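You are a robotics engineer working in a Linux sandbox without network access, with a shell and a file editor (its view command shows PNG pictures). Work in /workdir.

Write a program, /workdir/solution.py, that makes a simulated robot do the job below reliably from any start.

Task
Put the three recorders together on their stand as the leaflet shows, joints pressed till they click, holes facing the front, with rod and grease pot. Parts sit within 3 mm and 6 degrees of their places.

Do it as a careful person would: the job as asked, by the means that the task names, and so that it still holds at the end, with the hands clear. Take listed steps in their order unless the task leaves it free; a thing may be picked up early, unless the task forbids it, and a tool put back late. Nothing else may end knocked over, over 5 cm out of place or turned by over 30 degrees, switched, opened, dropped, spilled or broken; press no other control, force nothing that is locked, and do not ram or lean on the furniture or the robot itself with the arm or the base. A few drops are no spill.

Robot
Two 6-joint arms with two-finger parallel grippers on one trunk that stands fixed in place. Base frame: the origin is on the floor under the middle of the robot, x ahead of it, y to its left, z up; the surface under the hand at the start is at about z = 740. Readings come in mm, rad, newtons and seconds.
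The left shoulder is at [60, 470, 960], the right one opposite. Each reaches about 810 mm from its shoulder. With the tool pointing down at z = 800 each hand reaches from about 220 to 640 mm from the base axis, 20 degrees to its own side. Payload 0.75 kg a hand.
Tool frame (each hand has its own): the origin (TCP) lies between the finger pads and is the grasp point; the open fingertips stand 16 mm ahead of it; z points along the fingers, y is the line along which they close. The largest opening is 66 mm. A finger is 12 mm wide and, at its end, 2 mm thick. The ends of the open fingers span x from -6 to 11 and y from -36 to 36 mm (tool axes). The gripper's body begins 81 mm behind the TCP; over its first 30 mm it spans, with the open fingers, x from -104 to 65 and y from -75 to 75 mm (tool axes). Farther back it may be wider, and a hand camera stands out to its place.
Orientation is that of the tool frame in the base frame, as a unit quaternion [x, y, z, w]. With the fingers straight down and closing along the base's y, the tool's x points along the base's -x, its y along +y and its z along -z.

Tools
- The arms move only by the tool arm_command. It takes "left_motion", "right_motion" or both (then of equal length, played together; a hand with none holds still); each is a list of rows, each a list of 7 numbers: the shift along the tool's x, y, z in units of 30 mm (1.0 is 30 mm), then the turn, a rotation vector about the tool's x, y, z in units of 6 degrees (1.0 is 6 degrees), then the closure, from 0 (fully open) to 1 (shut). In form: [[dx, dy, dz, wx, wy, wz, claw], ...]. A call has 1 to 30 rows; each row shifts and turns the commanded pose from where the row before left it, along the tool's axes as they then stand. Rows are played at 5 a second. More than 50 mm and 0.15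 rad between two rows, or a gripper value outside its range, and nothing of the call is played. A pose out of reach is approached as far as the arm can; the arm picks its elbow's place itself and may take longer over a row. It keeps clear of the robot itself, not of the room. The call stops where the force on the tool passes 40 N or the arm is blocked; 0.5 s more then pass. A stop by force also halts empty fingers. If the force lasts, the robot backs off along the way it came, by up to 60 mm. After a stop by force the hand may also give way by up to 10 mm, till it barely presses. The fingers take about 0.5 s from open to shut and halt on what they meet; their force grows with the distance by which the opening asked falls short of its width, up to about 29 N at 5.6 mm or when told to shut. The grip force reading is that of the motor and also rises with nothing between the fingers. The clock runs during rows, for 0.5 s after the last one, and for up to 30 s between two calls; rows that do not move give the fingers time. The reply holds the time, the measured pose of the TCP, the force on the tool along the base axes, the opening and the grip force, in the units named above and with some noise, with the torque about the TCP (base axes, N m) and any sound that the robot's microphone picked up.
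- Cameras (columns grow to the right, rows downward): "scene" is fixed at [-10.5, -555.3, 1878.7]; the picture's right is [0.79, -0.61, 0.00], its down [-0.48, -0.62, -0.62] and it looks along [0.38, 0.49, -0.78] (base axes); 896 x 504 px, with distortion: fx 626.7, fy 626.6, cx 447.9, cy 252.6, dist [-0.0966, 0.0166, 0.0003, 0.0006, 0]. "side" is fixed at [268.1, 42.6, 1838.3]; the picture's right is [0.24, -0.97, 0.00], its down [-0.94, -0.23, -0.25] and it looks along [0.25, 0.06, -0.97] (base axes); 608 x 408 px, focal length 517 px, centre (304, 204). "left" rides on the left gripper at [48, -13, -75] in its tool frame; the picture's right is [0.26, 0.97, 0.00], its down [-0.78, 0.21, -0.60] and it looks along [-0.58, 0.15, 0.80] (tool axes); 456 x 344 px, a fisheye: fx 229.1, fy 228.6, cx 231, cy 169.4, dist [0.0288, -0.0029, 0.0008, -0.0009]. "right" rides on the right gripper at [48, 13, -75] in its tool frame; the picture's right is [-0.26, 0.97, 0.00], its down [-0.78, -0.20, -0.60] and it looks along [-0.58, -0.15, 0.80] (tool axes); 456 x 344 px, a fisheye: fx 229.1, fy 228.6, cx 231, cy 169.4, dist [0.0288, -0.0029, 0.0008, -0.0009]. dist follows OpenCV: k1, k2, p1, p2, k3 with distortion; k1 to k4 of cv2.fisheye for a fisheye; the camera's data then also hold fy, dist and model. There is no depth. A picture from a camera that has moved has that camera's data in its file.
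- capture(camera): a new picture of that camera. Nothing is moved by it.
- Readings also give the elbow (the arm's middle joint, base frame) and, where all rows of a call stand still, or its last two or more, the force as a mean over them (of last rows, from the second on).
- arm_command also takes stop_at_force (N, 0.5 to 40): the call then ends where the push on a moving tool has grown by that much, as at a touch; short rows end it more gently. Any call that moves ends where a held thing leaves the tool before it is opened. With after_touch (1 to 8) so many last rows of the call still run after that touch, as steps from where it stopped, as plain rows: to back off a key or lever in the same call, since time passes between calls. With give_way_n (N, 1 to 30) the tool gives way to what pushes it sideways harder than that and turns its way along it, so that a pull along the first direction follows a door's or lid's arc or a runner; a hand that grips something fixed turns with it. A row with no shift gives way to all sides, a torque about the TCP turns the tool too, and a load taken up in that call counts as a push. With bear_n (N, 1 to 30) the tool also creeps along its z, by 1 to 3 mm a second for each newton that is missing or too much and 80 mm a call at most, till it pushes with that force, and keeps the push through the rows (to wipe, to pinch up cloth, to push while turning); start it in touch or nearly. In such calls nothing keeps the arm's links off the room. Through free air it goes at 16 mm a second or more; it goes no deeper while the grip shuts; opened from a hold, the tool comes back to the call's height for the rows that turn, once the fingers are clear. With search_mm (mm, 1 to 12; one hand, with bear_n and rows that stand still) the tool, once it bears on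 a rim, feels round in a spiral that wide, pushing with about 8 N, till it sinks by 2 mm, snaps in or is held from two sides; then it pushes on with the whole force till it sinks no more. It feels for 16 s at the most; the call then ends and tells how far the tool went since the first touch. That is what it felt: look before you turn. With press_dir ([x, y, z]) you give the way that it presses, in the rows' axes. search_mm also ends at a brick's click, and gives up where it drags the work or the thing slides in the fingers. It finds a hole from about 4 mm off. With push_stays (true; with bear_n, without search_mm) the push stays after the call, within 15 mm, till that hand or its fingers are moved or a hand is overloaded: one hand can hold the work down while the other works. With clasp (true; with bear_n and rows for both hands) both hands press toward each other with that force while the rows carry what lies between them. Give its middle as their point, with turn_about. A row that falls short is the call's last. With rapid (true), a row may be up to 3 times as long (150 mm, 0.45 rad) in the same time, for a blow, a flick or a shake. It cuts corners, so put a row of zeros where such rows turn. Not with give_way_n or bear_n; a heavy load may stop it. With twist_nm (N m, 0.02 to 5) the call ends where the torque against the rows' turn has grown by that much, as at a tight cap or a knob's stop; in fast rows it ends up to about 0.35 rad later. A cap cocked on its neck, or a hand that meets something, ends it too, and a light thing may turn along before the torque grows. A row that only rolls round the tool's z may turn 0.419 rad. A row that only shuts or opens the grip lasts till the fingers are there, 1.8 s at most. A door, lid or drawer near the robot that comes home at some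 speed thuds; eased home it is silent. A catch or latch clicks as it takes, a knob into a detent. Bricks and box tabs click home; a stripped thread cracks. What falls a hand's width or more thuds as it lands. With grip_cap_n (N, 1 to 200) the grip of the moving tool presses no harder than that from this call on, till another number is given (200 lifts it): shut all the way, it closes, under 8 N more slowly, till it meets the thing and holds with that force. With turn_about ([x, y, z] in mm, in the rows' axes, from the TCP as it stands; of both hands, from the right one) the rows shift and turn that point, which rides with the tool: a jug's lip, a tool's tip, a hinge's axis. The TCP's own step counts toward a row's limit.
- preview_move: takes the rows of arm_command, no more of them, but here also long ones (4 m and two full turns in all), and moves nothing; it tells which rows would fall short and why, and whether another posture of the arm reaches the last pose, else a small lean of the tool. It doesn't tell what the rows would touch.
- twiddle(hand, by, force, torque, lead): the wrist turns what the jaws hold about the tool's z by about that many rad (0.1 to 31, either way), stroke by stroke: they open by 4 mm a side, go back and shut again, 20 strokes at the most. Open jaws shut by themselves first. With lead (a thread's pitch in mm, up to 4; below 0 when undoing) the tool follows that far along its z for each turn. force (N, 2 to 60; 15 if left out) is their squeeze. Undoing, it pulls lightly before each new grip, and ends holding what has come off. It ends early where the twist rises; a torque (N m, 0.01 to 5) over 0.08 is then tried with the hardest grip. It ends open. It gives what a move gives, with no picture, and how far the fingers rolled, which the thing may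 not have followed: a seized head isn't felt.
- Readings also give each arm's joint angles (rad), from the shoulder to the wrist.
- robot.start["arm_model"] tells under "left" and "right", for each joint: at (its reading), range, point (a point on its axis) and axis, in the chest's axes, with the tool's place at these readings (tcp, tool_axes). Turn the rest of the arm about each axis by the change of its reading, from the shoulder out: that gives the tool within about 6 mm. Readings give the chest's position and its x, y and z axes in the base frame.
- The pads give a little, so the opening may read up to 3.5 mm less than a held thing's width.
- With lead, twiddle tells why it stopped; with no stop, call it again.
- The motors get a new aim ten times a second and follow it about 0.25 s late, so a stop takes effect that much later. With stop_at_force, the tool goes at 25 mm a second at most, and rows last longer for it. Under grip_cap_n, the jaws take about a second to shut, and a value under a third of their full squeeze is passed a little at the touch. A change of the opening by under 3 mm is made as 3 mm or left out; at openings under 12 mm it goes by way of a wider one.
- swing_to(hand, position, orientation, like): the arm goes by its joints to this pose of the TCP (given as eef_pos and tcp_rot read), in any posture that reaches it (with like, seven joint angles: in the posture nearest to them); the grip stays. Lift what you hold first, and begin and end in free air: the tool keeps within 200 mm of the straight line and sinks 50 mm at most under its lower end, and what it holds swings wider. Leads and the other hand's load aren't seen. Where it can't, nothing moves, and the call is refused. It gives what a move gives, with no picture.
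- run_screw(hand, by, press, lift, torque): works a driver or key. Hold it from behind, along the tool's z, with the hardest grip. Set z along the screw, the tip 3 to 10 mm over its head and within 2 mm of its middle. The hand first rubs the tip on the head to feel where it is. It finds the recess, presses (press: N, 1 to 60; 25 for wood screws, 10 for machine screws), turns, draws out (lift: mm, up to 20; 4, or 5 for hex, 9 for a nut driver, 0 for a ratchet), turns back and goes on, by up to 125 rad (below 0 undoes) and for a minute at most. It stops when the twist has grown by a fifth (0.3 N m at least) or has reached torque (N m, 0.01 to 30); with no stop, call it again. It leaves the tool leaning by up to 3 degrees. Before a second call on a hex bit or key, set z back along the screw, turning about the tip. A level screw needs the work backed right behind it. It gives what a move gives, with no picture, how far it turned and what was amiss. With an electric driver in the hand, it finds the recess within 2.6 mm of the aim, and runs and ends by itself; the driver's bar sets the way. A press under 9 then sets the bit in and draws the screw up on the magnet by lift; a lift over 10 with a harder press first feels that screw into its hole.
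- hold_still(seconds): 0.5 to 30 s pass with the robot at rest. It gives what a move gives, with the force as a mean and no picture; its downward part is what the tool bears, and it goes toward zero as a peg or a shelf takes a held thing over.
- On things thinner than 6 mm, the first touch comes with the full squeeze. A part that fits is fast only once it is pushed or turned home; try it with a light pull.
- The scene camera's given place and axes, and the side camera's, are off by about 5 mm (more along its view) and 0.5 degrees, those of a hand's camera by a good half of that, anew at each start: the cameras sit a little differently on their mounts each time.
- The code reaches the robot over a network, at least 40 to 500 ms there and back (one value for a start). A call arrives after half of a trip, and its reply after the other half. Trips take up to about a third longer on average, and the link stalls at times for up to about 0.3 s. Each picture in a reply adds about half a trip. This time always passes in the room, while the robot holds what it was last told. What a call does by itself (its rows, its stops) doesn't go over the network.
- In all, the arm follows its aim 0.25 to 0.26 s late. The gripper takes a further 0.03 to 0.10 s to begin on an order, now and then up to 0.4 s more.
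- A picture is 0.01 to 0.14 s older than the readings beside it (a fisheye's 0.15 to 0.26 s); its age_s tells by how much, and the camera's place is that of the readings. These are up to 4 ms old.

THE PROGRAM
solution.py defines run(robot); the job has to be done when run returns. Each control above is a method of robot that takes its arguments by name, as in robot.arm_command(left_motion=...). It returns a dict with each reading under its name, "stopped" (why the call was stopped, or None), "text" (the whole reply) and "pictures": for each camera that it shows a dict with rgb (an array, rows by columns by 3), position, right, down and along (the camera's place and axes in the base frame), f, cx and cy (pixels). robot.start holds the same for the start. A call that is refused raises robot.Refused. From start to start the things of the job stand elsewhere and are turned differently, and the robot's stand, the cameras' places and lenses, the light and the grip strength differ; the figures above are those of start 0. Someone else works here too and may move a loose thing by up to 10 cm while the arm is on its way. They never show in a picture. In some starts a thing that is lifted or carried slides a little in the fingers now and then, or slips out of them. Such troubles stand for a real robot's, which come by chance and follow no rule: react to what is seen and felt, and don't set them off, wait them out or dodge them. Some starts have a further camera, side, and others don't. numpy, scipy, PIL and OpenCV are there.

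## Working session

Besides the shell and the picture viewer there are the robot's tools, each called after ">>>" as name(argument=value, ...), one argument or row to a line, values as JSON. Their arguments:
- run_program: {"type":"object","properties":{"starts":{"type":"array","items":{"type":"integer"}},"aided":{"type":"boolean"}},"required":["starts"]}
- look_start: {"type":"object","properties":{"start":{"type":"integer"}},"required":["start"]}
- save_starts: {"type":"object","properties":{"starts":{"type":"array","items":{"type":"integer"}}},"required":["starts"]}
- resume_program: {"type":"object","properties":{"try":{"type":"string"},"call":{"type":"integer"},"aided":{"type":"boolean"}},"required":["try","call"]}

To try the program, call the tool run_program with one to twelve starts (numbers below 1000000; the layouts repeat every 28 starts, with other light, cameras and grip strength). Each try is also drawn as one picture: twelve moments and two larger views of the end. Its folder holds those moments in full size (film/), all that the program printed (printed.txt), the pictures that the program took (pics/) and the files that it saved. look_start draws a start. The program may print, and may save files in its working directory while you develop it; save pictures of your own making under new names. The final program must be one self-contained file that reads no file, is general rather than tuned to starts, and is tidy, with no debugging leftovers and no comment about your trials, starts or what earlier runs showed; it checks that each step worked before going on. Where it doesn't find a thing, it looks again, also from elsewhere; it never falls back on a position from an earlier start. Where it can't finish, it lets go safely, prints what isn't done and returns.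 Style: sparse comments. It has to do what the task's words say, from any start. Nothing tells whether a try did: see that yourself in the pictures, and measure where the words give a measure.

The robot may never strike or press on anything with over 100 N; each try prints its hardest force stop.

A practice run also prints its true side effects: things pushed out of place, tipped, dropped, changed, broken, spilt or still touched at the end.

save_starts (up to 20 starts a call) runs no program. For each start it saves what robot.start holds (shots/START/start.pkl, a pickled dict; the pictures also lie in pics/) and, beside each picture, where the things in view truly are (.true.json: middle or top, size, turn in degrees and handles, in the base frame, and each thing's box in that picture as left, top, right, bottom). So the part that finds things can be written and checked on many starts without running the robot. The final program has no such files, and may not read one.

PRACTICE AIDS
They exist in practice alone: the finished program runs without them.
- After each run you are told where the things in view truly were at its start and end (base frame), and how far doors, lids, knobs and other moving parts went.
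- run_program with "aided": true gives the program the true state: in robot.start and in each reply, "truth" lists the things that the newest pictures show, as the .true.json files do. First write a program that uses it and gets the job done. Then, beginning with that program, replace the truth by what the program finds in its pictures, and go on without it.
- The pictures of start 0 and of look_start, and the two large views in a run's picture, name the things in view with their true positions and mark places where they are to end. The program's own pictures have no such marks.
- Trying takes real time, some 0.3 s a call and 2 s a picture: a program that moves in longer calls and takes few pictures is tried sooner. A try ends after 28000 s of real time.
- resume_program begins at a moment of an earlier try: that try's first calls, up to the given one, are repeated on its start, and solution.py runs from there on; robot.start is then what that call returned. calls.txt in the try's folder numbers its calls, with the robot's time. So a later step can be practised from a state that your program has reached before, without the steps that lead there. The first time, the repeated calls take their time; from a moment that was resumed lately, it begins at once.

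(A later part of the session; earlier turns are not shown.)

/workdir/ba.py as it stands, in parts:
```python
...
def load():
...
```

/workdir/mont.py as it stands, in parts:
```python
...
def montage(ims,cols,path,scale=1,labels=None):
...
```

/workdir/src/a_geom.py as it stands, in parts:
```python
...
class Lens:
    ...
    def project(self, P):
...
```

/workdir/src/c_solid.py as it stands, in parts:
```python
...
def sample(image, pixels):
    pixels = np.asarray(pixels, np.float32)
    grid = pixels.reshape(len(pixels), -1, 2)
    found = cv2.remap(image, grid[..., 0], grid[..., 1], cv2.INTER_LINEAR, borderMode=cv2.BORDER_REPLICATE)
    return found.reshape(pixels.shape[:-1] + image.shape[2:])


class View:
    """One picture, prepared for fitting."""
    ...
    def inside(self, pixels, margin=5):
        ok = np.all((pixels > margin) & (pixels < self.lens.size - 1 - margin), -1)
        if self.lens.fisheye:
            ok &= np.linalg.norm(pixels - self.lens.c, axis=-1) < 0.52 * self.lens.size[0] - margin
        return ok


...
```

```bash
cd /workdir; cat src/h_motion.py src/i_plan.py
```

```text
from g_room import *

# ---------------------------------------------------------------- moving the arms

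OPENING = 66.0
SAG = np.array([0, 0.12, 0.12, 0.5, 0.5, 0.5]) * DEG
FRICTION = np.array([0.1, 0.62, 0.27, 0.12, 0.12, 0.1]) * DEG
GIVE = np.array([0.3, 0.2, 0.22, 0.7, 0.7, 0.7]) * DEG


class Trouble(Exception):
    """A step did not work."""


def straight(A, B, step=4.0):
    """Poses along the straight way from A to B."""
    D = gap_between(A, B)
    n = int(max(np.linalg.norm(D[:3]), 150 * np.linalg.norm(D[3:])) / step) + 1
    return np.array([A @ twist(D * k / n) for k in range(n + 1)])


def unloaded(arm, q):
    """The aim that holds the arm's own weight at q."""
    return q - SAG * arm.nominal.weight(q)


class Driver:
    """Sends rows that allow for the arms' sag and friction, and keeps the world up to date."""

    def __init__(self, robot):
        self.robot = robot
        self.world = World(robot.start)
        self.rng = np.random.default_rng(0)
        self.reply = robot.start

    def call(self, name, **arguments):
        try:
            self.reply = getattr(self.robot, name)(**arguments)
        except self.robot.Refused as refusal:
            raise Trouble(f"{name} was refused: {refusal}")
        self.world.note(self.reply)
        return self.reply

    def capture(self, camera):
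        return self.world.view(camera, self.robot.capture(camera=camera)["pictures"][camera])

    def send(self, arm, aims, **options):
        """One call that takes the motors' aim through aims. Returns why it was stopped, if it was."""
        poses = arm.nominal.forward(np.array([unloaded(arm, arm.q) + arm.lean, *aims]))
        rows = [[*(gap_between(A, B) / spread(30, 6)), arm.closure] for A, B in zip(poses, poses[1:])]
        stopped = self.call("arm_command", **{arm.name + "_motion": rows}, **options)["stopped"]
        arm.lean = (arm.q if stopped else aims[-1]) - unloaded(arm, arm.q)
        return stopped

    def play(self, arm, postures, **options):
        """Move through free air, leaning on each joint's friction in the direction that it turns."""
        before, lean, aims = arm.q, arm.lean, []
        for a, b in zip([before, *postures], postures):
            lean = np.clip(lean + FRICTION * (b - a) / (0.06 * DEG), -FRICTION, FRICTION)
            aims.append(unloaded(arm, b) + lean)
        stopped = self.send(arm, aims, **options)
        slid = ((arm.q - before) * lean > 0.2 * DEG * FRICTION) & (not stopped)
        arm.lean = np.where(slid, lean, np.clip(arm.lean, -FRICTION, FRICTION))
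        return stopped

    def bear(self, arm, T, more):
        """In contact: steer towards the pose T and push down by so many newtons more."""
        torque = arm.chain.jacobian(arm.q, arm.pose[:3, 3])[2] * more / 1000
        aim = unloaded(arm, arm.q) + arm.lean
        step = self.postures(arm, T[None])[1] - arm.q - GIVE * torque
        return self.send(arm, [aim + step / 2] + [aim + step] * 3)

    def relax(self, arm):
        aim = unloaded(arm, arm.q)
        self.send(arm, [aim + arm.lean * share for share in np.linspace(1, 0, int(np.abs(arm.lean).max() / DEG) + 3)[1:]])

    def follow(self, arm, path, pace=1.0, **options):
        """Run along a chain of postures, easing in and out. pace 1 is about 170 mm a second."""
        path = np.concatenate([np.linspace(a, b, int(np.abs(b - a).max() / 0.03) + 2)[1:] for a, b in zip(path, path[1:])])
        path = np.r_[[arm.q], path]
        poses = arm.nominal.forward(path)
        steps = np.array([gap_between(A, B) for A, B in zip(poses, poses[1:])])
        effort = np.max([np.linalg.norm(steps[:, :3], axis=1) / 34, np.linalg.norm(steps[:, 3:], axis=1) / 0.115,
                         np.abs(np.diff(path, axis=0)).max(1) / 0.2], 0)
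        way = np.r_[0, np.cumsum(effort + 1e-9)] / pace
        n = int(way[-1] + 2.5)
        speed = np.minimum(np.minimum(np.arange(n) + 1, n - np.arange(n)), 2.5)
        times = np.cumsum(speed) / speed.sum() * way[-1]
        postures = np.array([np.interp(times, way, joint) for joint in path.T]).T
        for chunk in np.array_split(postures, (n - 1) // 30 + 1):
            stopped = self.play(arm, chunk, **options)
            if stopped:
                return stopped
            if np.abs(arm.q - chunk[-1]).max() > 0.35:
                return "off the planned way"
        return None

    def postures(self, arm, poses):
        """Postures along poses, on from the present one; small errors of the model cancel."""
        poses = poses @ inv(arm.pose) @ arm.chain.forward(arm.q)
        path = [arm.q]
        for T in poses:
            path.append(arm.chain.nearest(T, path[-1]))
        if arm.chain.slack(np.array(path)).min() < 0 or np.abs(np.diff(path, axis=0)).max() > 0.8:
            raise Trouble(f"the {arm.name} hand can't follow a straight line there")
        return path

    def glide(self, arm, T, pace=0.5, **options):
        return self.follow(arm, self.postures(arm, straight(arm.pose, T)), pace, **options)

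    def settle(self, arm, T, point=(0, 0, 0), within=0.7, tries=4):
        """Correct until point (in the tool) is where the tool pose T puts it."""
        for k in range(tries + 1):
            off = np.linalg.norm(apply(arm.pose, point) - apply(T, point)) + 40 * np.linalg.norm(gap_between(arm.pose, T)[3:]) * 0.5
            if off < within or k == tries:
                return off
            if self.play(arm, self.postures(arm, straight(arm.pose, T, 12)[1:])[1:]):
                raise Trouble(f"the {arm.name} hand met something")

    def travel(self, arm, goal):
        """Go to a posture by a clear way."""
        for _ in range(3):
            path = Room(self.world, arm).route(arm.q, goal, self.rng)
            if path is None:
                break
            stopped = self.follow(arm, path)
            if not stopped:
                return
            print("travel", arm.name, stopped)
        raise Trouble(f"no clear way for the {arm.name} arm")

    def grip(self, arm, gap, **options):
        arm.closure = float(np.clip(1 - gap / OPENING, 0, 1))
        self.call("arm_command", **{arm.name + "_motion": [[0] * 6 + [arm.closure]] * 3}, **options)
from h_motion import *

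# ---------------------------------------------------------------- choosing grasps and viewpoints

BACK_OFF = 45.0
PAD_X = 3.0


def short_of(value, enough, span):
    return np.maximum(enough - value, 0) / span


def girth(thing, height):
    """Width of a turned thing under a pad at this height."""
    solid = thing.solids[0]
    first, last = np.argmin(solid.z + 1e-2 * (solid.r == 0) - 1e-3 * solid.r), np.argmax(solid.z) + 1
    return 2 * np.interp(height + np.linspace(-5, 5, 5), solid.z[first:last], solid.r[first:last]).max()


class Grasps:
    """Tool poses in a thing's own axes, each with a cost and the opening to approach it with."""

    def __init__(self, thing):
        kind, L = thing.name.split()[-1], thing.length
        across = (-45, -30, -15, 0, 15, 30, 45)
        if kind == "foot":
            holds = [(0.43 * L, t, 0, 0.0) for t in (-30, -15, 0, 15, 30, 45, 60)]
            holds += [(0.86 * L, t, 0, 1.0 - t / 150) for t in (0, 15, 30, 45, 60, 75, 90)]
        elif kind == "pot":
            holds = [(14, t, 9, 1.0 - t / 90) for t in (30, 45, 60, 75, 90)]
        else:
            spots = {"middle": np.arange(0.2, 0.81, 0.1), "head": (0.12, 0.36, 0.48, 0.6, 0.79), "rod": (0.5, 0.68, 0.82, 0.93)}[kind]
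            best = {"middle": 0.5, "head": 0.45, "rod": 0.82}[kind]
            holds = [(s * L, t, 0, abs(s - best) * L / 40 + (t / 40) ** 2) for s in spots for t in across]
        found = []
        for height, tilt, back, cost in holds:
            for around in np.arange(24) * 15 * DEG:
                out = heading(around) * np.cos(tilt * DEG) + EZ * np.sin(tilt * DEG)
                for side in (1, -1):
                    G = tool_pose(EZ * height, -out, side * np.cross(heading(around + np.pi / 2), out))
                    found.append((G @ shift(-PAD_X, 0, -back), cost, height, tilt))
        self.poses, self.cost, self.height, self.tilt = (np.array(column) for column in zip(*found))
        self.opening = max(girth(thing, h) for h in set(self.height)) + 13

    def any_way_round(self, cost):
        return np.broadcast_to(cost.reshape(-1, 24, 2).min(1, keepdims=True), (len(cost) // 48, 24, 2)).ravel()


def rate(chain, stations):
    """Cost and postures for a hand that goes through stations [(poses, room, least clearance)] in straight lines."""
    q = np.array([chain.inverse(T) for T, _, _ in stations])
    bend = np.abs(q[..., 4]).min(0)
    ok = (chain.slack(q).min(0) > 0.1) & (bend > 0.22) & (q[..., 2].min(0) > 0.55) & (np.abs(q - q[0]).max((0, -1)) < 0.9)
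    cost = np.where(ok, 3 * short_of(chain.slack(q).min(0), 0.35, 0.25) + 2 * short_of(bend, 0.55, 0.3)
                    + 3 * short_of(q[..., 2].min(0), 1.0, 0.45) + 0.15 * np.abs(q[0, ..., 3]) + 0.05 * np.abs(q[0, ..., 5]), np.inf)
    tight = np.zeros(cost.shape)
    for postures, (_, room, least) in zip(q, stations):
        ok = np.isfinite(tight + cost)
        spare = room.clear(postures[ok]) - least
        tight[ok] = np.maximum(tight[ok], np.where(spare < 0, np.inf, 4 * short_of(spare, 8, 8) ** 2))
    cost = cost + tight
    pick = cost.argmin(0)
    return cost.min(0), q[:, pick, np.arange(len(pick))]


def berths(world, arm, thing, place, G, opening, rise):
    """Rate grasps G of a thing at place. The stations are: on it, backed off, and raised with it."""
    T = place @ G
    room, wide = (Room(world, arm, gap, skip=[thing], alone=True) for gap in (opening, OPENING))
    cost, q = rate(arm.chain, [(T, room, 1.5), (T @ shift(z=-BACK_OFF), wide, 5), (moved(T, EZ * rise), room, 6)])
    own = clearance(G, PALM_BALLS, [(thing.solids, np.eye(4))], floor=False)
    return np.where(own > 6, cost, np.inf), q


def apart(first, second, opening):
    """Clearance between two hands that hold one thing by these grasps, while either comes or goes."""
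    balls = hand_balls(opening)
    hand = [(solids, shift(y=side * (opening / 2 + d))) for side, solids in FINGERS.items() for d in (0, -8)] + [(PALM, np.eye(4))]
    least = clearance(inv(first) @ second, balls, hand, floor=False)
    for a, b in ((first, second), (second, first)):
        for back in (15, BACK_OFF):
            ok = least > 0
            least[ok] = np.minimum(least[ok], clearance((inv(a) @ b)[ok] @ shift(z=-back), balls, hand, floor=False))
    return least


def meeting(world, thing, grasps, rng):
    """Where two hands (grasps by name) can both hold thing: its cost, and each arm's postures on it and backed off."""
    left, right = grasps["left"], grasps["right"]
    across = unit(right[:3, 2] - left[:3, 2])
    frame = tool_pose((left[:3, 3] + right[:3, 3]) / 2, right[:3, 2] + left[:3, 2] + 1e-3 * left[:3, 0], across)
    frame = frame @ inv(tool_pose((0, 0, 0), EX, EY))
    n = 700
    where = rng.uniform((300, -90, 900), (520, 130, 1180), (n, 3))
    pitch = np.where(rng.random(n) < 0.7, rng.normal(0.7, 0.6, n), rng.uniform(-np.pi, np.pi, n))
    place = pose(spin(2, rng.normal(0, 0.3, n)) @ spin(0, rng.normal(0, 0.3, n)) @ spin(1, pitch), where) @ inv(frame)
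    cost, postures = (where[:, 2] - 900) / 120, {}
    for hand, arm in world.arms.items():
        T = place @ grasps[hand]
        room = Room(world, arm, OPENING, skip=[thing], alone=True, held=(thing, inv(grasps[hand])))
        extra, postures[hand] = rate(arm.chain, [(T, room, 25), (T @ shift(z=-BACK_OFF - 10), room, 22)])
        cost = cost + extra
    for k in np.argsort(cost)[:10]:
        if np.isfinite(cost[k]):
            _, fore, _, _ = world.arms["left"].chain.links(postures["left"][0, k])
            if clearance(fore[None], FOREARM_BALLS, world.arms["right"].scene(postures["right"][0, k]))[0] > 20:
                return cost[k], {hand: q[:, k] for hand, q in postures.items()}
    return np.inf, None


def viewpoints(world, arm, point, distances, elevations, least, rng, n=900, azimuths=(-np.pi, np.pi)):
    """Postures from which the arm's camera sees point just beyond the fingertips, with cost and the camera's poses."""
    rise = rng.uniform(*elevations, n) * DEG
    distance = rng.uniform(*distances, n)
    facing = spin(2, rng.uniform(*azimuths, n)) @ spin(1, -np.pi / 2 - rise) @ spin(2, rng.uniform(-np.pi, np.pi, n))
    C = pose(facing, point - facing[:, :, 2] * distance[:, None]) @ turn(0, -14 * DEG)
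    room = Room(world, arm, OPENING if arm.load is None else None)
    cost, q = rate(arm.chain, [(C @ inv(world.cameras[arm.name].local), room, least)])
    ok = np.isfinite(cost)
    return cost[ok], q[0, ok], C[ok]


def in_sight(world, arm, eye, points, slack):
    """The share of points that nothing hides from eye, short of slack before them."""
    scene = [(t.solids, t.pose) for t in world.placed() if not t.within(arm)]
    scene += [part for other in world.arms.values() if other is not arm for part in other.scene()]
    depth = cast(scene, eye, unit(points - eye))[0]
    return np.mean(depth > np.linalg.norm(points - eye, axis=1) - slack)
```

```bash
cd /workdir; cat src/j_job.py src/dev.py; cat solution.py
```

```text
from i_plan import *

# ---------------------------------------------------------------- the job

class Job(Driver):

    def __init__(self, robot):
        super().__init__(robot)
        self.things, self.arms = self.world.things, self.world.arms
        self.stand = self.things["stand"]
        self.grasps = {}

    def other(self, arm):
        return next(a for a in self.arms.values() if a is not arm)

    def look(self, camera, wanted=None):
        return self.world.fit(self.capture(camera), wanted)

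    def park(self, arm):
        side = np.sign(arm.chain.base[1, 3])
        goal = arm.nominal.inverse(tool_pose((190, side * 250, 1090), -EZ, -heading(-side * 0.9)))[0]
        if np.abs(arm.q - goal).max() > 0.15:
            self.travel(arm, goal)

    def go(self, arm, goal):
        """Travel, after getting the other arm out of the way if need be."""
        other = self.other(arm)
        if other.load is None and Room(self.world, arm).route(arm.q, goal, self.rng) is None or \
                other.load is None and Room(self.world, arm).clear(goal[None])[0] < min(30, Room(self.world, arm, alone=True).clear(goal[None])[0]):
            self.park(other)
        self.travel(arm, goal)

    def calibrate(self, arm, boards):
        """Look at the boards from the postures that tell most about the arm's errors."""
        world, camera = self.world, self.world.cameras[arm.name]
        for k, thing in enumerate(boards):
            cost, q, C = viewpoints(world, arm, thing.middle, (260, 320) if k < 2 else (180, 260), (55 if k < 2 else 35, 88),
                                    FAR - 1, self.rng, 400)
            gain = []
            for posture, eye in zip(q, C):
                J = np.zeros((6, world.n))
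                J[:, arm.at.start:arm.at.start + 12] = np.c_[arm.chain.jacobian(posture, np.zeros(3)), adjoint(arm.chain.base)]
                J[:, camera.at] = adjoint(eye)
                A = adjoint(pose(p=-thing.middle)) @ (J - thing.jacobian(world.n)) / spread(0.5, 0.15)[:, None]
                gain.append(np.linalg.slogdet(np.eye(6) + A @ world.P @ A.T)[1])
            if gain:
                self.go(arm, q[np.argmax(gain - cost - 0.4 * np.abs(q - arm.q).max(1))])
                self.look(arm.name)

    def seat(self, thing):
        """What thing goes on, its place there, and how deep it enters."""
        colour, kind = (["", *thing.name.split()])[-2:]
        stand = self.stand.pose
        if kind == "foot":
            return self.stand, stand @ shift(PEGS[colour][0], 0, STAND_TOP), PEGS[colour][2] - STAND_TOP
        if kind == "pot":
            return self.stand, stand @ shift(*RING, STAND_TOP), 6.0
        if kind == "rod":
            return self.stand, stand @ shift(*SOCKET, STAND_TOP), 38.0
        below = self.things[colour + (" foot" if kind == "middle" else " middle")]
        depth = (LOW_TENON if kind == "middle" else TOP_TENON) * SCALES[colour][0]
        return below, pose(stand[:3, :3], apply(below.pose, EZ * (below.length - depth))), depth

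    def placings(self, arm, thing):
        grasps = self.grasps[thing]
        _, place, depth = self.seat(thing)
        cost = berths(self.world, arm, thing, place, grasps.poses, grasps.opening, depth + 20)[0] + grasps.cost
        return grasps.any_way_round(cost) if thing.name in ("pot", "rod") else cost

    def best(self, cost, n):
        order = np.argsort(cost + self.rng.uniform(0, 1.0, len(cost)))[:n]
        return order[np.isfinite(cost[order])]

    def exchange(self, thing, giver, holds, hold_cost, cost):
        """The best hand-over from one of holds to a grasp of the other hand: (cost, hold, grasp, postures)."""
        grasps = self.grasps[thing]
        i, j = (a.ravel() for a in np.meshgrid(self.best(hold_cost, 30), self.best(cost, 2400 // min(len(holds), 30))))
        if len(i):
            spare = apart(holds[i], grasps.poses[j], grasps.opening)
            total = np.where(spare > 1.5, hold_cost[i] + cost[j] + 4 * short_of(spare, 10, 8) ** 2, np.inf)
            for k in self.best(total, 6):
                extra, q = meeting(self.world, thing, {giver.name: holds[i[k]], self.other(giver).name: grasps.poses[j[k]]}, self.rng)
                if q:
                    return total[k] + extra, i[k], j[k], q
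        return np.inf, None, None, None

    def choose_pick(self, thing):
        grasps = self.grasps.setdefault(thing, Grasps(thing))
        ways = []
        placing = {arm: self.placings(arm, thing) for arm in self.arms.values()}
        for arm in self.arms.values():
            cost, q = berths(self.world, arm, thing, thing.pose, grasps.poses, grasps.opening, 45)
            direct = cost + placing[arm]
            cost = cost + grasps.cost
            ways.append((direct.min(), arm, direct.argmin(), q))
            ways.append((cost.min() + 30, arm, cost.argmin(), q))
            if direct.min() > 5:
                total, k, _, _ = self.exchange(thing, arm, grasps.poses, cost, placing[self.other(arm)])
                ways.append((total + 4, arm, k, q))
        print("  ways", [(w[1].name, round(w[0], 1)) for w in ways])
        cost, arm, k, q = min(ways, key=lambda way: way[0])
        if not np.isfinite(cost):
            raise Trouble(f"no hand can reach the {thing.name}")
        return arm, k, q[1, k]

    def hold(self, arm, thing):
        """Note that thing now sits between the arm's fingers."""
        L = inv(arm.pose) @ thing.pose
        axis = L[:3, 2]
        pinch = L[:3, 3] - axis * (L[:3, 3] @ axis)
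        R = rot(np.cross(axis, unit(axis * (1, 0, 1))))
        L = pose(R, pinch * (1, 0, 1) - R @ pinch) @ L
        self.world.put(thing, arm, L, np.zeros(6))
        arm.load = thing
        self.unsettle(thing, 1.0)

    def unsettle(self, thing, by):
        A = adjoint(inv(thing.local))
        self.world.loosen(thing, A @ np.diag((by * spread((1.0, 0.2, 1.0), (0.4, 1.2, 0.4))) ** 2) @ A.T)

    def take(self, arm, thing, k, before):
        grasps = self.grasps[thing]
        G = grasps.poses[k]
        self.go(arm, before)
        self.look(arm.name)
        self.grip(arm, grasps.opening)
        self.settle(arm, thing.pose @ G @ shift(z=-BACK_OFF + 8), within=1.5, tries=2)
        self.look(arm.name)
        if self.glide(arm, thing.pose @ G, 0.4):
            raise Trouble(f"the hand met something at the {thing.name}")
        off = self.settle(arm, thing.pose @ G)
        self.grip(arm, 0)
        print("  took", thing.name, arm.name, "h %.0f tilt %.0f off %.1f gap %.1f of %.1f" % (grasps.height[k], grasps.tilt[k], off, arm.gap, girth(thing, grasps.height[k])))
        self.hold(arm, thing)

    def let_go(self, arm, thing):
        self.grip(arm, self.grasps[thing].opening)
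        arm.load = None
        self.glide(arm, arm.pose @ shift(z=-BACK_OFF), 0.5)
        self.grip(arm, OPENING)

    def pick(self, thing):
        arm, k, before = self.choose_pick(thing)
        self.take(arm, thing, k, before)
        self.glide(arm, moved(arm.pose, EZ * 45), 0.4)
        self.look(arm.name)
        return arm

    def hand_over(self, giver, thing, cost):
        taker = self.other(giver)
        _, _, k, q = self.exchange(thing, giver, inv(thing.local)[None], np.zeros(1), cost)
        if q is None:
            return None
        self.park(taker) if Room(self.world, giver).clear(q[giver.name][:1])[0] < 25 else None
        self.go(giver, q[giver.name][0])
        self.unsettle(thing, 1.0)
        self.look(giver.name)
        self.take(taker, thing, k, q[taker.name][1])
        self.let_go(giver, thing)
        self.look(taker.name)
        return taker

    def approach(self, arm, thing):
        """The best way to set thing on its seat from the present grasp: cost, turn about the seat and posture above it."""
        _, place, depth = self.seat(thing)
        turns = turn(2, np.arange(36 if thing.name in ("pot", "rod") else 1) * 10 * DEG)
        cost, q = berths(self.world, arm, thing, place @ turns, inv(thing.local)[None], self.grasps[thing].opening, depth + 14)
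        k = cost.argmin()
        return cost[k], turns[k], q[2, k]

    def observe(self, thing, base, point):
        """Have the free hand look at point, where thing is about to meet base."""
        arm = self.other(thing.parent)
        prior = self.world.doubt(thing, base, pose(p=point))[:2, :2]
        cost, q, C = viewpoints(self.world, arm, point, (125, 330), (5, 45), 22, self.rng, 1500)
        if not len(q):
            return False
        sight = point - C[:, :3, 3]
        distance = np.linalg.norm(sight, axis=1)
        across = unit(np.cross(sight, EZ))[:, :2] / (0.15 + distance / 500)[:, None]
        left = np.trace(np.linalg.inv(np.linalg.inv(prior) + across[:, :, None] * across[:, None]), axis1=1, axis2=2)
        score = 6 * np.sqrt(left / np.trace(prior)) + 0.3 * cost + distance / 150 + 0.3 * np.abs(q - arm.q).max(1)
        points = point + np.array([(x, y, z) for x, y in ((6, 0), (-6, 0), (0, 6), (0, -6)) for z in (-30, -12, 10, 25, 50)])
        order = np.argsort(score)[:40]
        score = [score[k] - 5 * in_sight(self.world, arm, C[k, :3, 3], points, thing.radius + 12) for k in order]
        self.travel(arm, q[order[np.argmin(score)]])
        return self.look(arm.name)

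    def line_up(self, arm, thing):
        cost, around, above = self.approach(arm, thing)
        self.go(arm, above)
        self.unsettle(thing, 1.5)
        self.look(arm.name)
        for k in range(3):
            base, place, depth = self.seat(thing)
            mouth = apply(place, EZ * (depth + 3))
            sd = np.sqrt(np.linalg.eigvalsh(self.world.doubt(thing, base, pose(p=mouth))[:2, :2]))
            print("  doubt", sd, "off", apply(inv(place), thing.pose[:3, 3]))
            if k and sd[1] < 0.6:
                break
            self.observe(thing, base, mouth)
        base, place, depth = self.seat(thing)
        off = self.settle(arm, place @ around @ shift(z=depth + 4) @ inv(thing.local), thing.local[:3, 3])
        return place @ around
"""Development helpers: not part of the final program."""
from h_motion import *
import pickle,time,sys; sys.path.insert(0,"/workdir")
np.set_printoptions(precision=2,suppress=True,linewidth=170)
NAMES={'recorder stand':'stand','long felted rest':'long rest','short felted rest':'short rest','cork grease pot':'pot','cleaning rod':'rod','recorder leaflet':'leaflet'}
def short(n): return NAMES.get(n,n.replace(' joint',''))
def truths(lst): return {short(t['name']):t for t in lst or []}
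def seed(W,T,s=1.0):
    T=dict(T)
    for r,(size,things) in RESTS.items():
        for n,(x,y,*_) in things.items():
            if r not in T and n in T: T[r]=dict(yaw=T[n]['yaw'],centre=np.array(T[n]['centre'])-spin(2,T[n]['yaw']*DEG)@(x,y,0))
    T.setdefault('leaflet',dict(centre=(795,190,0),yaw=-90))
    for n,th in W.things.items():
        if n in T and (n in('stand','pot','leaflet') or 'rest' in n or 'foot' in n):
            t=T[n]; W.put(th,None,flat(t['centre'][0],t['centre'][1],740,t['yaw']*DEG),spread((s,s,0.05),(0.02,0.02,s/2)))
    for r,(size,things) in RESTS.items():
        for n,(x,y,*_) in things.items():
            th=W.things[n]; W.put(th,W.things[r],pose(spin(0,-np.pi/2),(x,y-th.length/2,CRADLE_Z)),spread((0.3,0.3,0.7),(0.2,0.2,1)))
def overlay(W,view,scale=2,spacing=2,gain=1.0,robot=False):
    C=W.cameras[view.camera].pose; scene=W.scene(view.camera)
    E=Edges(view,C,scene,range(len(W.placed())),spacing)
    im=cv2.resize(np.clip(view.rgb*gain,0,255).astype(np.uint8),None,fx=scale,fy=scale,interpolation=cv2.INTER_CUBIC)
    for p in (E.pixels+0.5)*scale-0.5: im[int(round(p[1])),int(round(p[0]))]=(0,255,0)
    if robot:
        for solids,T in scene[len(W.placed()):]:
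            for s in solids:
                P=apply(T,s.outline((C[:3,3]-T[:3,3])@T[:3,:3],2/view.lens.f[0])[0]); P=P[(P-C[:3,3])@C[:3,2]>5]
                px=view.project(C,P); px=px[view.inside(px)]
                for p in (px+0.5)*scale-0.5: im[int(round(p[1])),int(round(p[0]))]=(255,0,255)
    return im
def look_pose(target,az,el,dist,up=True):
    d=-(heading(az)*np.cos(el)+EZ*np.sin(el))
    cam=np.array(target)-d*dist
    u=unit(EZ-d*d[2])*(1 if up else -1)
    a=np.arctan2(48,91)
    z=d*np.cos(a)+u*np.sin(a); x=u*np.cos(a)-d*np.sin(a)
    return tool_pose(cam,z,x)@shift(-48,0,75)
class Spy:
    """wraps the robot, logs all calls"""
    def __init__(self,robot):
        self.r=robot; self.start=robot.start; self.Refused=robot.Refused; self.log=[]; self.n=0; self.truth=truths(robot.start.get('truth'))
    def __getattr__(self,name):
        def f(**kw):
            r=getattr(self.r,name)(**kw); self.n+=1
            self.truth.update(truths(r.get('truth')))
            self.log.append((name,kw,r)); return r
        return f
    def save(self): pickle.dump(dict(start=self.start,log=self.log),open('log.pkl','wb'))
import j_job
from j_job import *
from mont import montage
class DevJob(Job):
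    """Job with truth comparison, picture overlays and checkpoints"""
    def __init__(self,robot):
        super().__init__(Spy(robot)); self.ims=[]; self.base=0
    def look(self,camera,wanted=None):
        v=self.capture(camera); rep=self.world.fit(v,wanted); n=self.base+self.robot.n
        cv2.imwrite('ov_%04d_%s.png'%(n,camera),overlay(self.world,v,2 if camera in HANDS else 1,3)[...,::-1])
        T=truths(self.robot.log[-1][2].get('truth'))
        held=[a.load for a in self.arms.values() if a.load]
        print('   #%d %s'%(n,camera),' '.join('%s:%d/%.1f'%(t.name,k,f) for t,(k,f) in rep.items() if f<0.4 or t in held),*[self.err(t,T) for t in held])
        return rep
    def err(self,t,T=None):
        T=T if T is not None else self.robot.truth
        if t.name not in T: return '-'
        tilt=np.arccos(np.clip(t.pose[2,2],-1,1))/DEG
        return '[%s est-true %s tilt %.1f/%s yaw %.1f/%s]'%(t.name,np.round(t.middle-T[t.name]['centre'],1),tilt,T[t.name].get('tilt'),yaw_of(t.pose)/DEG,T[t.name]['yaw'])
    def checkpoint(self,tag):
        r=self.robot; n=self.base+r.n; self.robot=None; b=self.base; self.base=n
        pickle.dump(self,open('cp_%s.pkl'%tag,'wb')); self.robot=r; self.base=b; print('== checkpoint',tag,'call',n,'clock',self.reply['clock'])
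def resume(robot,path):
    J=pickle.load(open(path,'rb')); J.robot=Spy(robot); J.world.note(robot.start); return J
import sys; sys.path.insert(0,'/workdir/src')
from dev import *
def run(robot):
    J=resume(robot,'/workdir/runs/010_start22/cp_lined.pkl'); W=J.world; th=J.things
    try:
        t=th['cream head']; arm=t.parent; place=J.seat(t)[1]; h=arm.name
        def show():
            r=J.reply; J.capture(h); print(apply(inv(place),t.pose[:3,3]),'tilt',t.pose[:2,2]/DEG,r.get(h+'_mean force'),r.get('heard'),r['stopped'],arm.lean/DEG,[(v['centre'],v['tilt']) for k,v in J.robot.truth.items() if k in('cream middle','cream head')])
        height=lambda: apply(inv(place),t.pose[:3,3])[2]
        at=lambda z: place@shift(z=z)@inv(t.local)
        J.unsettle(t,2); J.look('left'); J.look('right'); show()
        for z in (14,9,5):
            J.play(arm,J.postures(arm,at(z)[None])[1:]*2); show()
        for k in range(12):
            J.bear(arm,at(height()),3); show()
            if J.reply.get('heard') or J.reply[h+'_mean force'][2]>27: break
        J.bear(arm,at(height()),0); show()
        J.relax(arm); show()
        J.grip(arm,40); show()
    finally: J.robot.save()
```

View /workdir/start0/pics/000_scene.png

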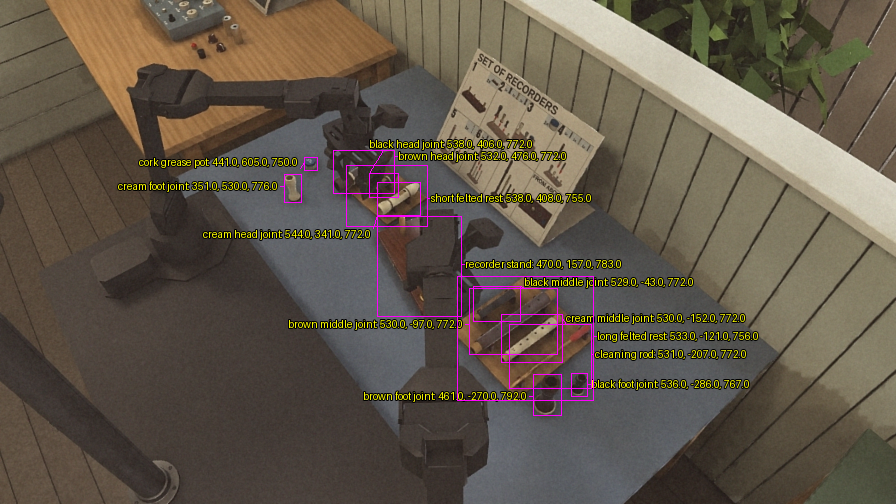

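```bash
cd /workdir; cat mv.py mont.py dump.py; ls shots shots/0 shots/0/pics; cat shots/0/pics/*scene*.true.json | head -80; ls runs runs/013_start22 | head -60
```

```text
import sys,glob,cv2
from mont import montage
run=sys.argv[1]; ims=[];lab=[]; sc=1; cols=2
for a in sys.argv[2:]:
    if a[0]=='s': sc=float(a[1:]); continue
    if a[0]=='c': cols=int(a[1:]); continue
    for f in sorted(glob.glob(f'runs/{run}*/ov_{int(a):04d}_*.png')): ims.append(cv2.imread(f)[...,::-1]); lab.append(a)
montage(ims,cols,'v/a.png',sc,lab)
import cv2,numpy as np
def montage(ims,cols,path,scale=1,labels=None):
    out=[]
    for i,im in enumerate(ims):
        im=cv2.resize(np.ascontiguousarray(im),None,fx=scale,fy=scale,interpolation=cv2.INTER_CUBIC if scale>=1 else cv2.INTER_AREA) if scale!=1 else im.copy()
        cv2.putText(im,str(labels[i] if labels is not None else i),(4,18),0,0.6,(255,255,0),2); out.append(im)
    H=max(i.shape[0] for i in out); W=max(i.shape[1] for i in out)
    out=[np.pad(i,((0,H-i.shape[0]),(0,W-i.shape[1]),(0,0))) for i in out]
    while len(out)%cols: out.append(out[0]*0)
    cv2.imwrite(path,np.vstack([np.hstack(out[i:i+cols]) for i in range(0,len(out),cols)])[...,::-1])
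import json,pickle,glob,numpy as np
def truth(s):
    T={}
    for f in glob.glob(f'shots/{s}/pics/*.true.json'):
        for t in json.load(open(f))['things']: T[t['name']]=t
    return T
if __name__=='__main__':
  for s in range(28):
    st=pickle.load(open(f'shots/{s}/start.pkl','rb'))
    T=truth(s)
    def f(n):
        if n not in T: return '     --      '
        t=T[n]; return '%4d %4d %4d'%(t['centre'][0],t['centre'][1],t['yaw'])
    print('%2d'%s,'S' if 'side' in st['pictures'] else '-','|'.join(f(n) for n in ['recorder stand','brown middle joint','black head joint','brown foot joint','cream foot joint','black foot joint','cork grease pot','recorder leaflet']), T['recorder stand']['foot_top_z'][0])
  for s in range(28):
    st=pickle.load(open(f'shots/{s}/start.pkl','rb'))
    T=truth(s)
    print(s,np.round(st['pictures']['scene']['position']),st['pictures']['scene']['f'],st['pictures']['scene']['rgb'].shape[:2],np.round(st['left_eef_pos']),np.round(st['right_eef_pos']),st['arm_model']['left']['point'][1],st['chest position'][2],[n for n in T if not any(k in n for k in ['joint','recorder','rest','rod','pot'])])
shots:
0
1
10
11
12
13
14
15
16
17
18
19
2
20
21
22
23
24
25
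26
27
3
4
5
6
7
8
9

shots/0:
pics
start.pkl

shots/0/pics:
000_left.json
000_left.png
000_left.true.json
000_right.json
000_right.png
000_right.true.json
000_scene.json
000_scene.png
000_scene.true.json
000_side.json
000_side.png
000_side.true.json
{"time_s": 0.0, "things": [{"name": "recorder stand", "centre": [470.0, 157.0, 783.0], "size": [250.0, 110.0, 86.0], "yaw": -101.0, "tilt": 0, "foot_top_z": [740.0, 826.0], "box": [377, 216, 461, 316]}, {"name": "brown foot joint", "centre": [461.0, -270.0, 792.0], "size": [40.0, 40.0, 105.0], "yaw": -98.0, "tilt": 0, "foot_top_z": [740.0, 845.0], "box": [533, 374, 561, 415]}, {"name": "cream foot joint", "centre": [351.0, 530.0, 776.0], "size": [31.0, 31.0, 72.0], "yaw": 124.0, "tilt": 0, "foot_top_z": [740.0, 812.0], "box": [284, 174, 301, 202]}, {"name": "black foot joint", "centre": [536.0, -286.0, 767.0], "size": [25.0, 25.0, 55.0], "yaw": 34.0, "tilt": 0, "foot_top_z": [740.0, 795.0], "box": [571, 373, 587, 396]}, {"name": "cleaning rod", "centre": [531.0, -207.0, 772.0], "size": [14.0, 14.0, 225.0], "yaw": -89.0, "tilt": 90, "foot_top_z": [764.0, 780.0], "box": [509, 324, 591, 388]}, {"name": "cork grease pot", "centre": [441.0, 605.0, 750.0], "size": [30.0, 30.0, 21.0], "yaw": -79.0, "tilt": 0, "foot_top_z": [740.0, 761.0], "box": [304, 157, 317, 170]}, {"name": "brown middle joint", "centre": [530.0, -97.0, 772.0], "size": [29.0, 29.0, 229.0], "yaw": -89.0, "tilt": 90, "foot_top_z": [757.0, 786.0], "box": [469, 288, 557, 354]}, {"name": "brown head joint", "centre": [532.0, 476.0, 772.0], "size": [37.0, 37.0, 178.0], "yaw": -85.0, "tilt": 90, "foot_top_z": [753.0, 790.0], "box": [333, 150, 394, 193]}, {"name": "cream middle joint", "centre": [530.0, -152.0, 772.0], "size": [22.0, 22.0, 161.0], "yaw": -89.0, "tilt": 90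, "foot_top_z": [761.0, 783.0], "box": [501, 314, 562, 362]}, {"name": "cream head joint", "centre": [544.0, 341.0, 772.0], "size": [28.0, 28.0, 123.0], "yaw": -85.0, "tilt": 90, "foot_top_z": [758.0, 786.0], "box": [377, 182, 420, 215]}, {"name": "black middle joint", "centre": [529.0, -43.0, 772.0], "size": [18.0, 18.0, 123.0], "yaw": -89.0, "tilt": 90, "foot_top_z": [763.0, 781.0], "box": [473, 286, 520, 321]}, {"name": "black head joint", "centre": [538.0, 406.0, 772.0], "size": [23.0, 23.0, 93.0], "yaw": -85.0, "tilt": 90, "foot_top_z": [760.0, 783.0], "box": [369, 173, 398, 197]}, {"name": "long felted rest", "centre": [533.0, -121.0, 756.0], "size": [213.0, 220.0, 31.0], "yaw": -89.0, "tilt": 0, "foot_top_z": [740.0, 771.0], "box": [457, 276, 593, 400]}, {"name": "short felted rest", "centre": [538.0, 408.0, 755.0], "size": [195.0, 130.0, 30.0], "yaw": -85.0, "tilt": 0, "foot_top_z": [740.0, 770.0], "box": [346, 165, 427, 226]}]}runs:
003_start13
004_start0
005_start0
006_start1
006_start2
006_start9
007_start22
008_start22
009_start22
010_start22
011_start22
012_start22
013_start22

runs/013_start22:
calls.txt
film
film.png
log.pkl
ov_0173_left.png
ov_0174_right.png
pics
printed.txt
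solution.py
```

```bash
cd /workdir; python3 -c "
from mont import montage
import cv2
montage([cv2.imread(f'shots/{s}/pics/000_scene.png')[...,::-1] for s in range(1,17)],4,'v/a.png',0.5,list(range(1,17)))
"; python3 dump.py | tail -56
```

```text
 0 S  470  157 -101| 530  -97  -89| 538  406  -85| 461 -270  -98| 351  530  124| 536 -286   34| 441  605  -79|     --       740.0
 1 S  438  157  -29| 420  -71  -87| 406  402 -119| 444 -247  167| 404  571 -133| 519 -294 -127| 610  569  -94|     --       740.0
 2 S  552   94 -119| 557 -145  -90| 587  355  -88| 422 -331  -82| 337  469 -156| 529 -365  -65| 533  549 -107|     --       740.0
 3 S  477  102 -116| 570 -139  -93| 555  355  -90| 501 -371  -87| 356  385   -1| 625 -338 -104| 686  479   11|     --       740.0
 4 S  538  221   14| 546   -4 -120| 592  450  -71| 434 -240  -77| 402  479 -149| 601 -223   65| 531  670  -34| 811  247  -91 740.0
 5 S  547  -33 -165| 485 -238  -93| 554  256  -91| 383 -427  -79| 402  386 -154| 651 -297  -99| 534  389    2|     --       740.0
 6 S  456   92  -98| 564 -144  -89| 498  359  -77| 403 -205  -26| 504  538 -145| 513 -348  -97| 688  500  -85|     --       740.0
 7 S  464   44  -95| 598 -200  -91| 450  315  -88| 472 -432   58| 399  496    7| 534 -421 -113| 566  509 -106|     --       740.0
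 8 S  513   72  163| 548 -140  -93| 428  341 -103| 416 -359  -70| 497  548  -99| 573 -333  -70| 630  492 -103|     --       740.0
 9 S  467  141  -91| 517 -108  -90| 477  388  -97| 331 -189 -138| 402  570  121| 550 -294  -72| 604  581 -126|     --       740.0
10 S  449  105 -106| 535 -137  -89| 652  337  -95| 355 -196 -107| 380  451  159| 678 -347   98| 616  538  -70|     --       740.0
11 S  458  147  -78| 547  -91  -89| 554  402  -94| 446 -290 -131| 382  522   16| 554 -316  -69| 603  545 -155|     --       740.0
12 S  558  179  -33| 591  -52  -93| 505  415  -85| 428 -304  -83| 352  540 -103| 508 -310  -76| 647  431  -20|     --       740.0
13 S  439   87  163| 517 -170  -74| 640  308  -71| 465 -367  -96| 405  424 -113| 528 -401 -118| 477  364 -108|     --       740.0
14 S  488   78   20| 621 -150  -90| 499  321  -66| 516 -362  -26| 645  406 -111| 618 -340  -56| 481  543  -72|     --       740.0
15 S  491  145  -92| 549  -89  -92| 451  415  -78| 320 -233  -94| 367  601  171| 391 -263 -121| 650  517  -73|     --       740.0
16 S  403   65  143| 513 -169  -85| 555  305  -90| 445 -414  -94| 410  417  122| 626 -371  108| 470  453  -59|     --       740.0
17 S  486   33   30| 601 -234  -95| 517  268  -85| 419 -462   57| 366  393 -121| 560 -408  109| 444  443   70|     --       740.0
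18 S  489   92  -71| 509 -152  -90| 633  374  -83| 446 -360  172| 354  433  -54| 553 -315 -173| 648  523   56|     --       740.0
19 S  516  171 -150| 497  -65  -89| 578  424  -82| 391 -278   93| 567  571   97| 453 -251 -113| 429  535 -102| 782  131  -87 740.0
20 S  469  147  -72| 509  -94  -92| 548  411  -88| 379 -274  -57| 354  456  126| 495 -270  -93| 480  558   29| 803  212  -94 740.0
21 S  501  156   30| 438 -102  -96| 434  388  -94| 361 -323  110| 426  578 -106| 598 -223  -55| 505  529  -80|     --       740.0
22 S  515  164  -89| 517  -94  -93| 553  406  -86| 551 -318  -84| 419  563  -70| 623 -329  101| 700  507  -99|     --       740.0
23 S  540   67  -90| 560 -177  -88| 571  316  -86| 391 -379 -142| 461  504 -117| 531 -400  -43| 441  392  -93|     --       740.0
24 S  467   94 -120| 557 -145  -90| 661  330  -91| 414 -340  -95| 438  553  -88| 490 -369 -123| 435  403  -70|     --       740.0
25 S  486  168  -91| 422  -67  -87| 505  405  -90| 347 -310   58| 342  552 -153| 492 -233  -86| 474  549  124|     --       740.0
26 S  513   61  -91| 535 -178  -85| 619  314  -86| 376 -338  -34| 439  339  135| 444 -425  -38| 440  482  -62|     --       740.0
27 S  489   96  -85| 563 -148  -90| 529  356  -96| 382 -250  -79| 385  550  -35| 513 -332  133| 606  530  -69|     --       740.0
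0 [ -10. -555. 1879.] 626.7 (504, 896) [ 366.  200. 1044.] [ 338.  -99. 1015.] [60.0, 470.0, 0.0] 960.0 []
1 [ 785.  795. 1513.] 460.1 (504, 896) [ 342.  239. 1008.] [ 333. -115. 1001.] [60.0, 470.0, 0.0] 960.1 []
2 [ 176.  818. 1442.] 484.1 (504, 896) [ 326.  135. 1025.] [ 332. -116. 1037.] [60.0, 470.0, 0.0] 960.1 []
3 [ 248. -744. 1382.] 555.4 (504, 896) [ 315.  160. 1037.] [ 336. -107. 1017.] [60.0, 470.0, 0.0] 959.9 []
4 [-111. -609. 1658.] 626.7 (504, 896) [432. 316. 990.] [ 369. -655.  948.] [60.0, 470.0, 0.0] 960.0 ['black key']
5 [ 362.  664. 1503.] 462.0 (504, 896) [341.  87. 992.] [ 370. -264. 1072.] [60.0, 470.0, 0.0] 960.1 []
6 [ 235. -669. 1429.] 532.5 (504, 896) [ 333.  116. 1046.] [ 262. -120. 1084.] [60.0, 470.0, 0.0] 960.0 []
7 [1027.  385. 1635.] 543.1 (504, 896) [ 345.   72. 1019.] [ 374. -183. 1012.] [60.0, 470.0, 0.0] 960.0 []
8 [ 307.  825. 1488.] 449.6 (504, 896) [ 323.  143. 1035.] [ 333. -114.  997.] [60.0, 470.0, 0.0] 960.1 []
9 [ 417. -638. 1517.] 526.6 (504, 896) [ 352.  226. 1072.] [ 275.  -88. 1060.] [60.0, 470.0, 0.0] 960.1 []
10 [  60. 1054. 1742.] 626.7 (504, 896) [ 329.  128. 1001.] [ 315. -159. 1048.] [60.0, 470.0, 0.0] 960.1 []
11 [-129. -942. 2112.] 626.7 (504, 896) [ 351.  228. 1078.] [ 324. -141. 1001.] [60.0, 470.0, 0.0] 960.1 []
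12 [ 301.  898. 1426.] 472.7 (504, 896) [ 310.  170. 1085.] [ 279.  -72. 1077.] [60.0, 470.0, 0.0] 960.1 []
13 [ 852.  575. 1519.] 481.8 (504, 896) [ 277.   80. 1082.] [ 310. -169. 1059.] [60.0, 470.0, 0.0] 960.2 []
14 [ 261. -775. 1788.] 626.7 (504, 896) [382. 170. 986.] [ 319. -725. 1068.] [60.0, 470.0, 0.0] 960.2 []
15 [ 116.  860. 1526.] 496.6 (504, 896) [ 308.  174. 1073.] [ 331. -120. 1020.] [60.0, 470.0, 0.0] 960.2 []
16 [   25. -1048.  2158.] 626.7 (504, 896) [ 278.   80. 1065.] [ 410. -262. 1024.] [60.0, 470.0, 0.0] 960.0 []
17 [-102.  572. 1928.] 624.5 (504, 896) [344.  76. 982.] [ 357. -216. 1018.] [60.0, 470.0, 0.0] 960.1 []
18 [  118. -1361.  1758.] 626.7 (504, 896) [ 312.  164. 1055.] [ 326. -133. 1057.] [60.0, 470.0, 0.0] 959.9 []
19 [ 190.  887. 1419.] 533.2 (504, 896) [373. 186. 986.] [ 333. -116. 1028.] [60.0, 470.0, 0.0] 959.8 []
20 [ -41. 1124. 1541.] 626.7 (504, 896) [379. 175. 987.] [ 278.  -78. 1071.] [60.0, 470.0, 0.0] 959.8 []
21 [ 263.  923. 1382.] 486.5 (504, 896) [ 318.  154. 1045.] [ 344.  -78. 1023.] [60.0, 470.0, 0.0] 960.1 []
22 [ 379.  838. 1518.] 433.0 (504, 896) [ 322.  145. 1042.] [338. -98. 994.] [60.0, 470.0, 0.0] 960.0 []
23 [ 538. -715. 1515.] 497.2 (504, 896) [331. 122. 995.] [ 311. -168. 1075.] [60.0, 470.0, 0.0] 960.0 []
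24 [ 226.  887. 1437.] 483.2 (504, 896) [ 319.  151. 1051.] [ 321. -146. 1022.] [60.0, 470.0, 0.0] 960.0 []
25 [ 408. -565. 1560.] 483.0 (504, 896) [ 314.  161. 1032.] [ 284.  -48. 1081.] [60.0, 470.0, 0.0] 960.1 []
26 [ 240.  758. 1529.] 491.0 (504, 896) [ 281.   66. 1059.] [ 318. -153. 1025.] [60.0, 470.0, 0.0] 960.0 []
27 [  38.  793. 1381.] 511.9 (504, 896) [ 336.  108. 1042.] [ 326. -135. 1062.] [60.0, 470.0, 0.0] 960.2 []
```

View /workdir/v/a.png

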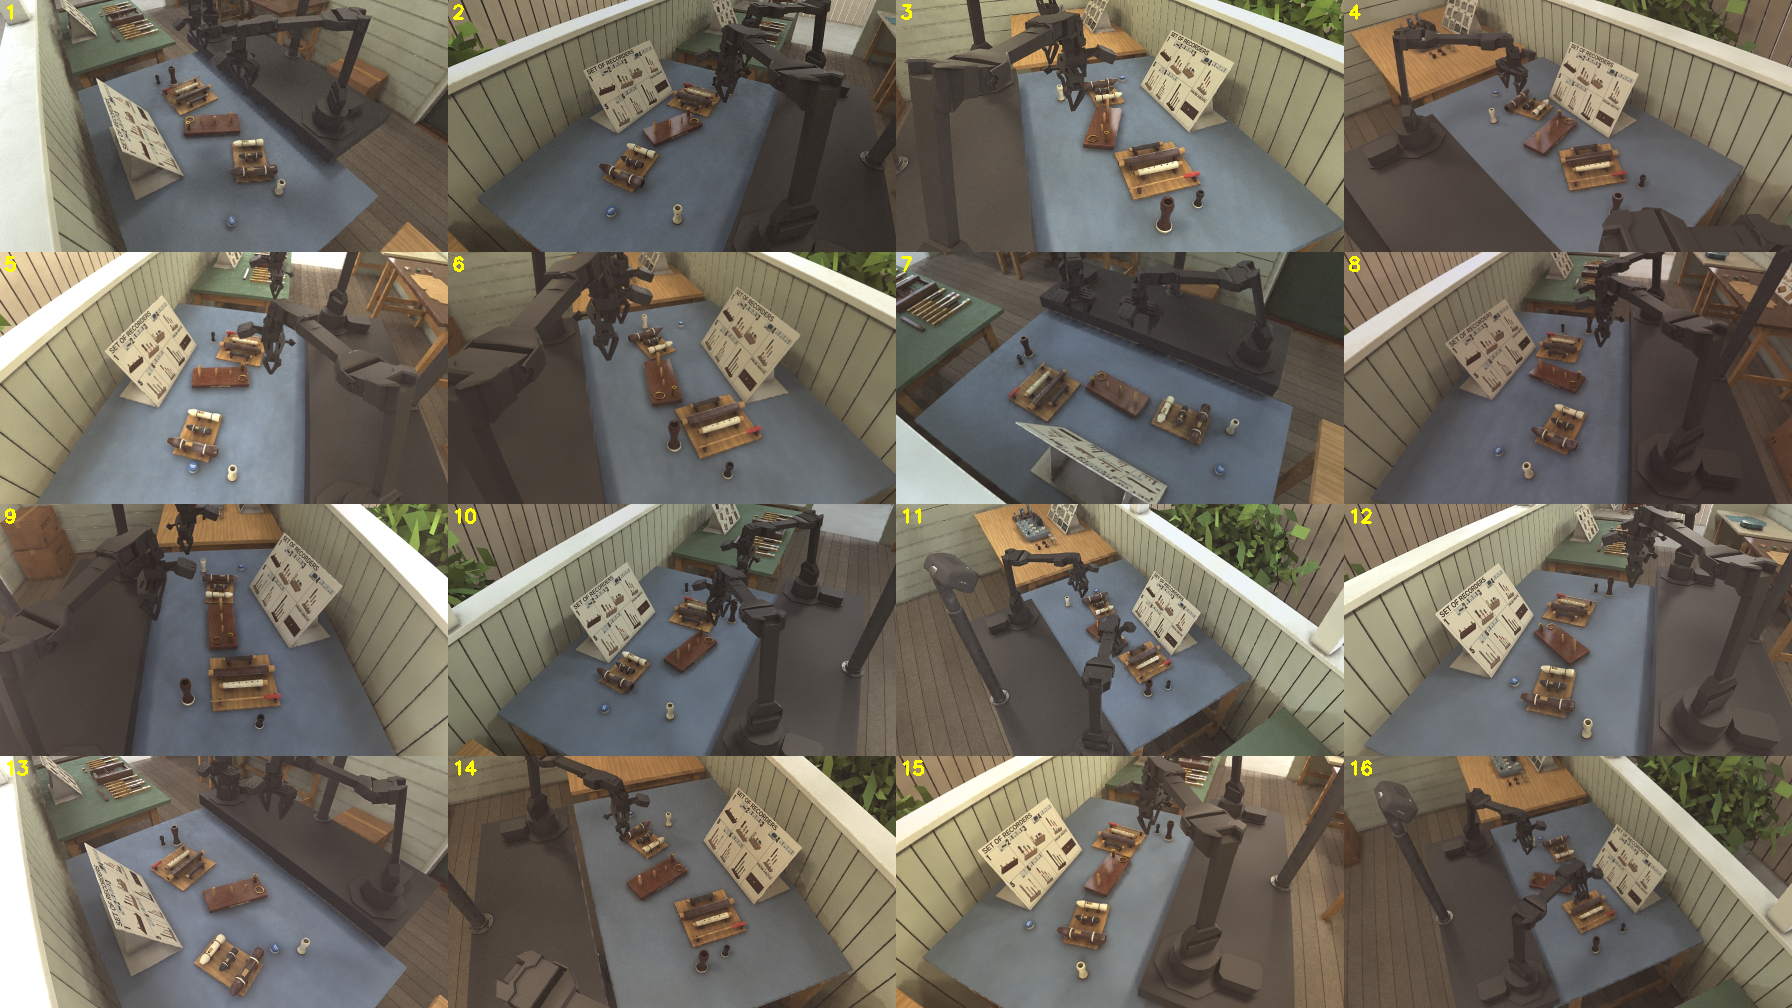

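```bash
cd /workdir; export OMP_NUM_THREADS=1; cat > t.py <<'E'
import sys; sys.path.insert(0,'src')
from dev import *
ims=[]
for s in range(28):
    st=pickle.load(open(f'shots/{s}/start.pkl','rb'))
    v=View('scene',st['pictures']['scene'])
    X,Y=np.meshgrid(np.arange(1200,100,-5.),np.arange(1100,-1000,-5.),indexing='ij')
    px=v.project(v.read,np.stack([X,Y,0*X+740],-1))
    im=(sample(v.rgb,px)*v.inside(px,0)[...,None]*1.3).clip(0,255).astype(np.uint8)
    cv2.rectangle(im,(int((1100-720)/5),int((1200-740)/5)),(int((1100+520)/5),int((1200-270)/5)),(255,0,0),1)
    ims.append(im)
montage(ims,4,'v/a.png')
ims=[]
for s,(x,y) in {1:(260,290),7:(290,400),13:(260,280),9:(600,180),5:(320,190),12:(270,240)}.items():
    im=cv2.imread(f'shots/{s}/pics/000_scene.png')[...,::-1]; y=min(y,504-140); ims.append(im[y-140:y+140,x-150:x+150])
montage(ims,3,'v/b.png',2)
E
python3 t.py
```

```text
(no output)
```

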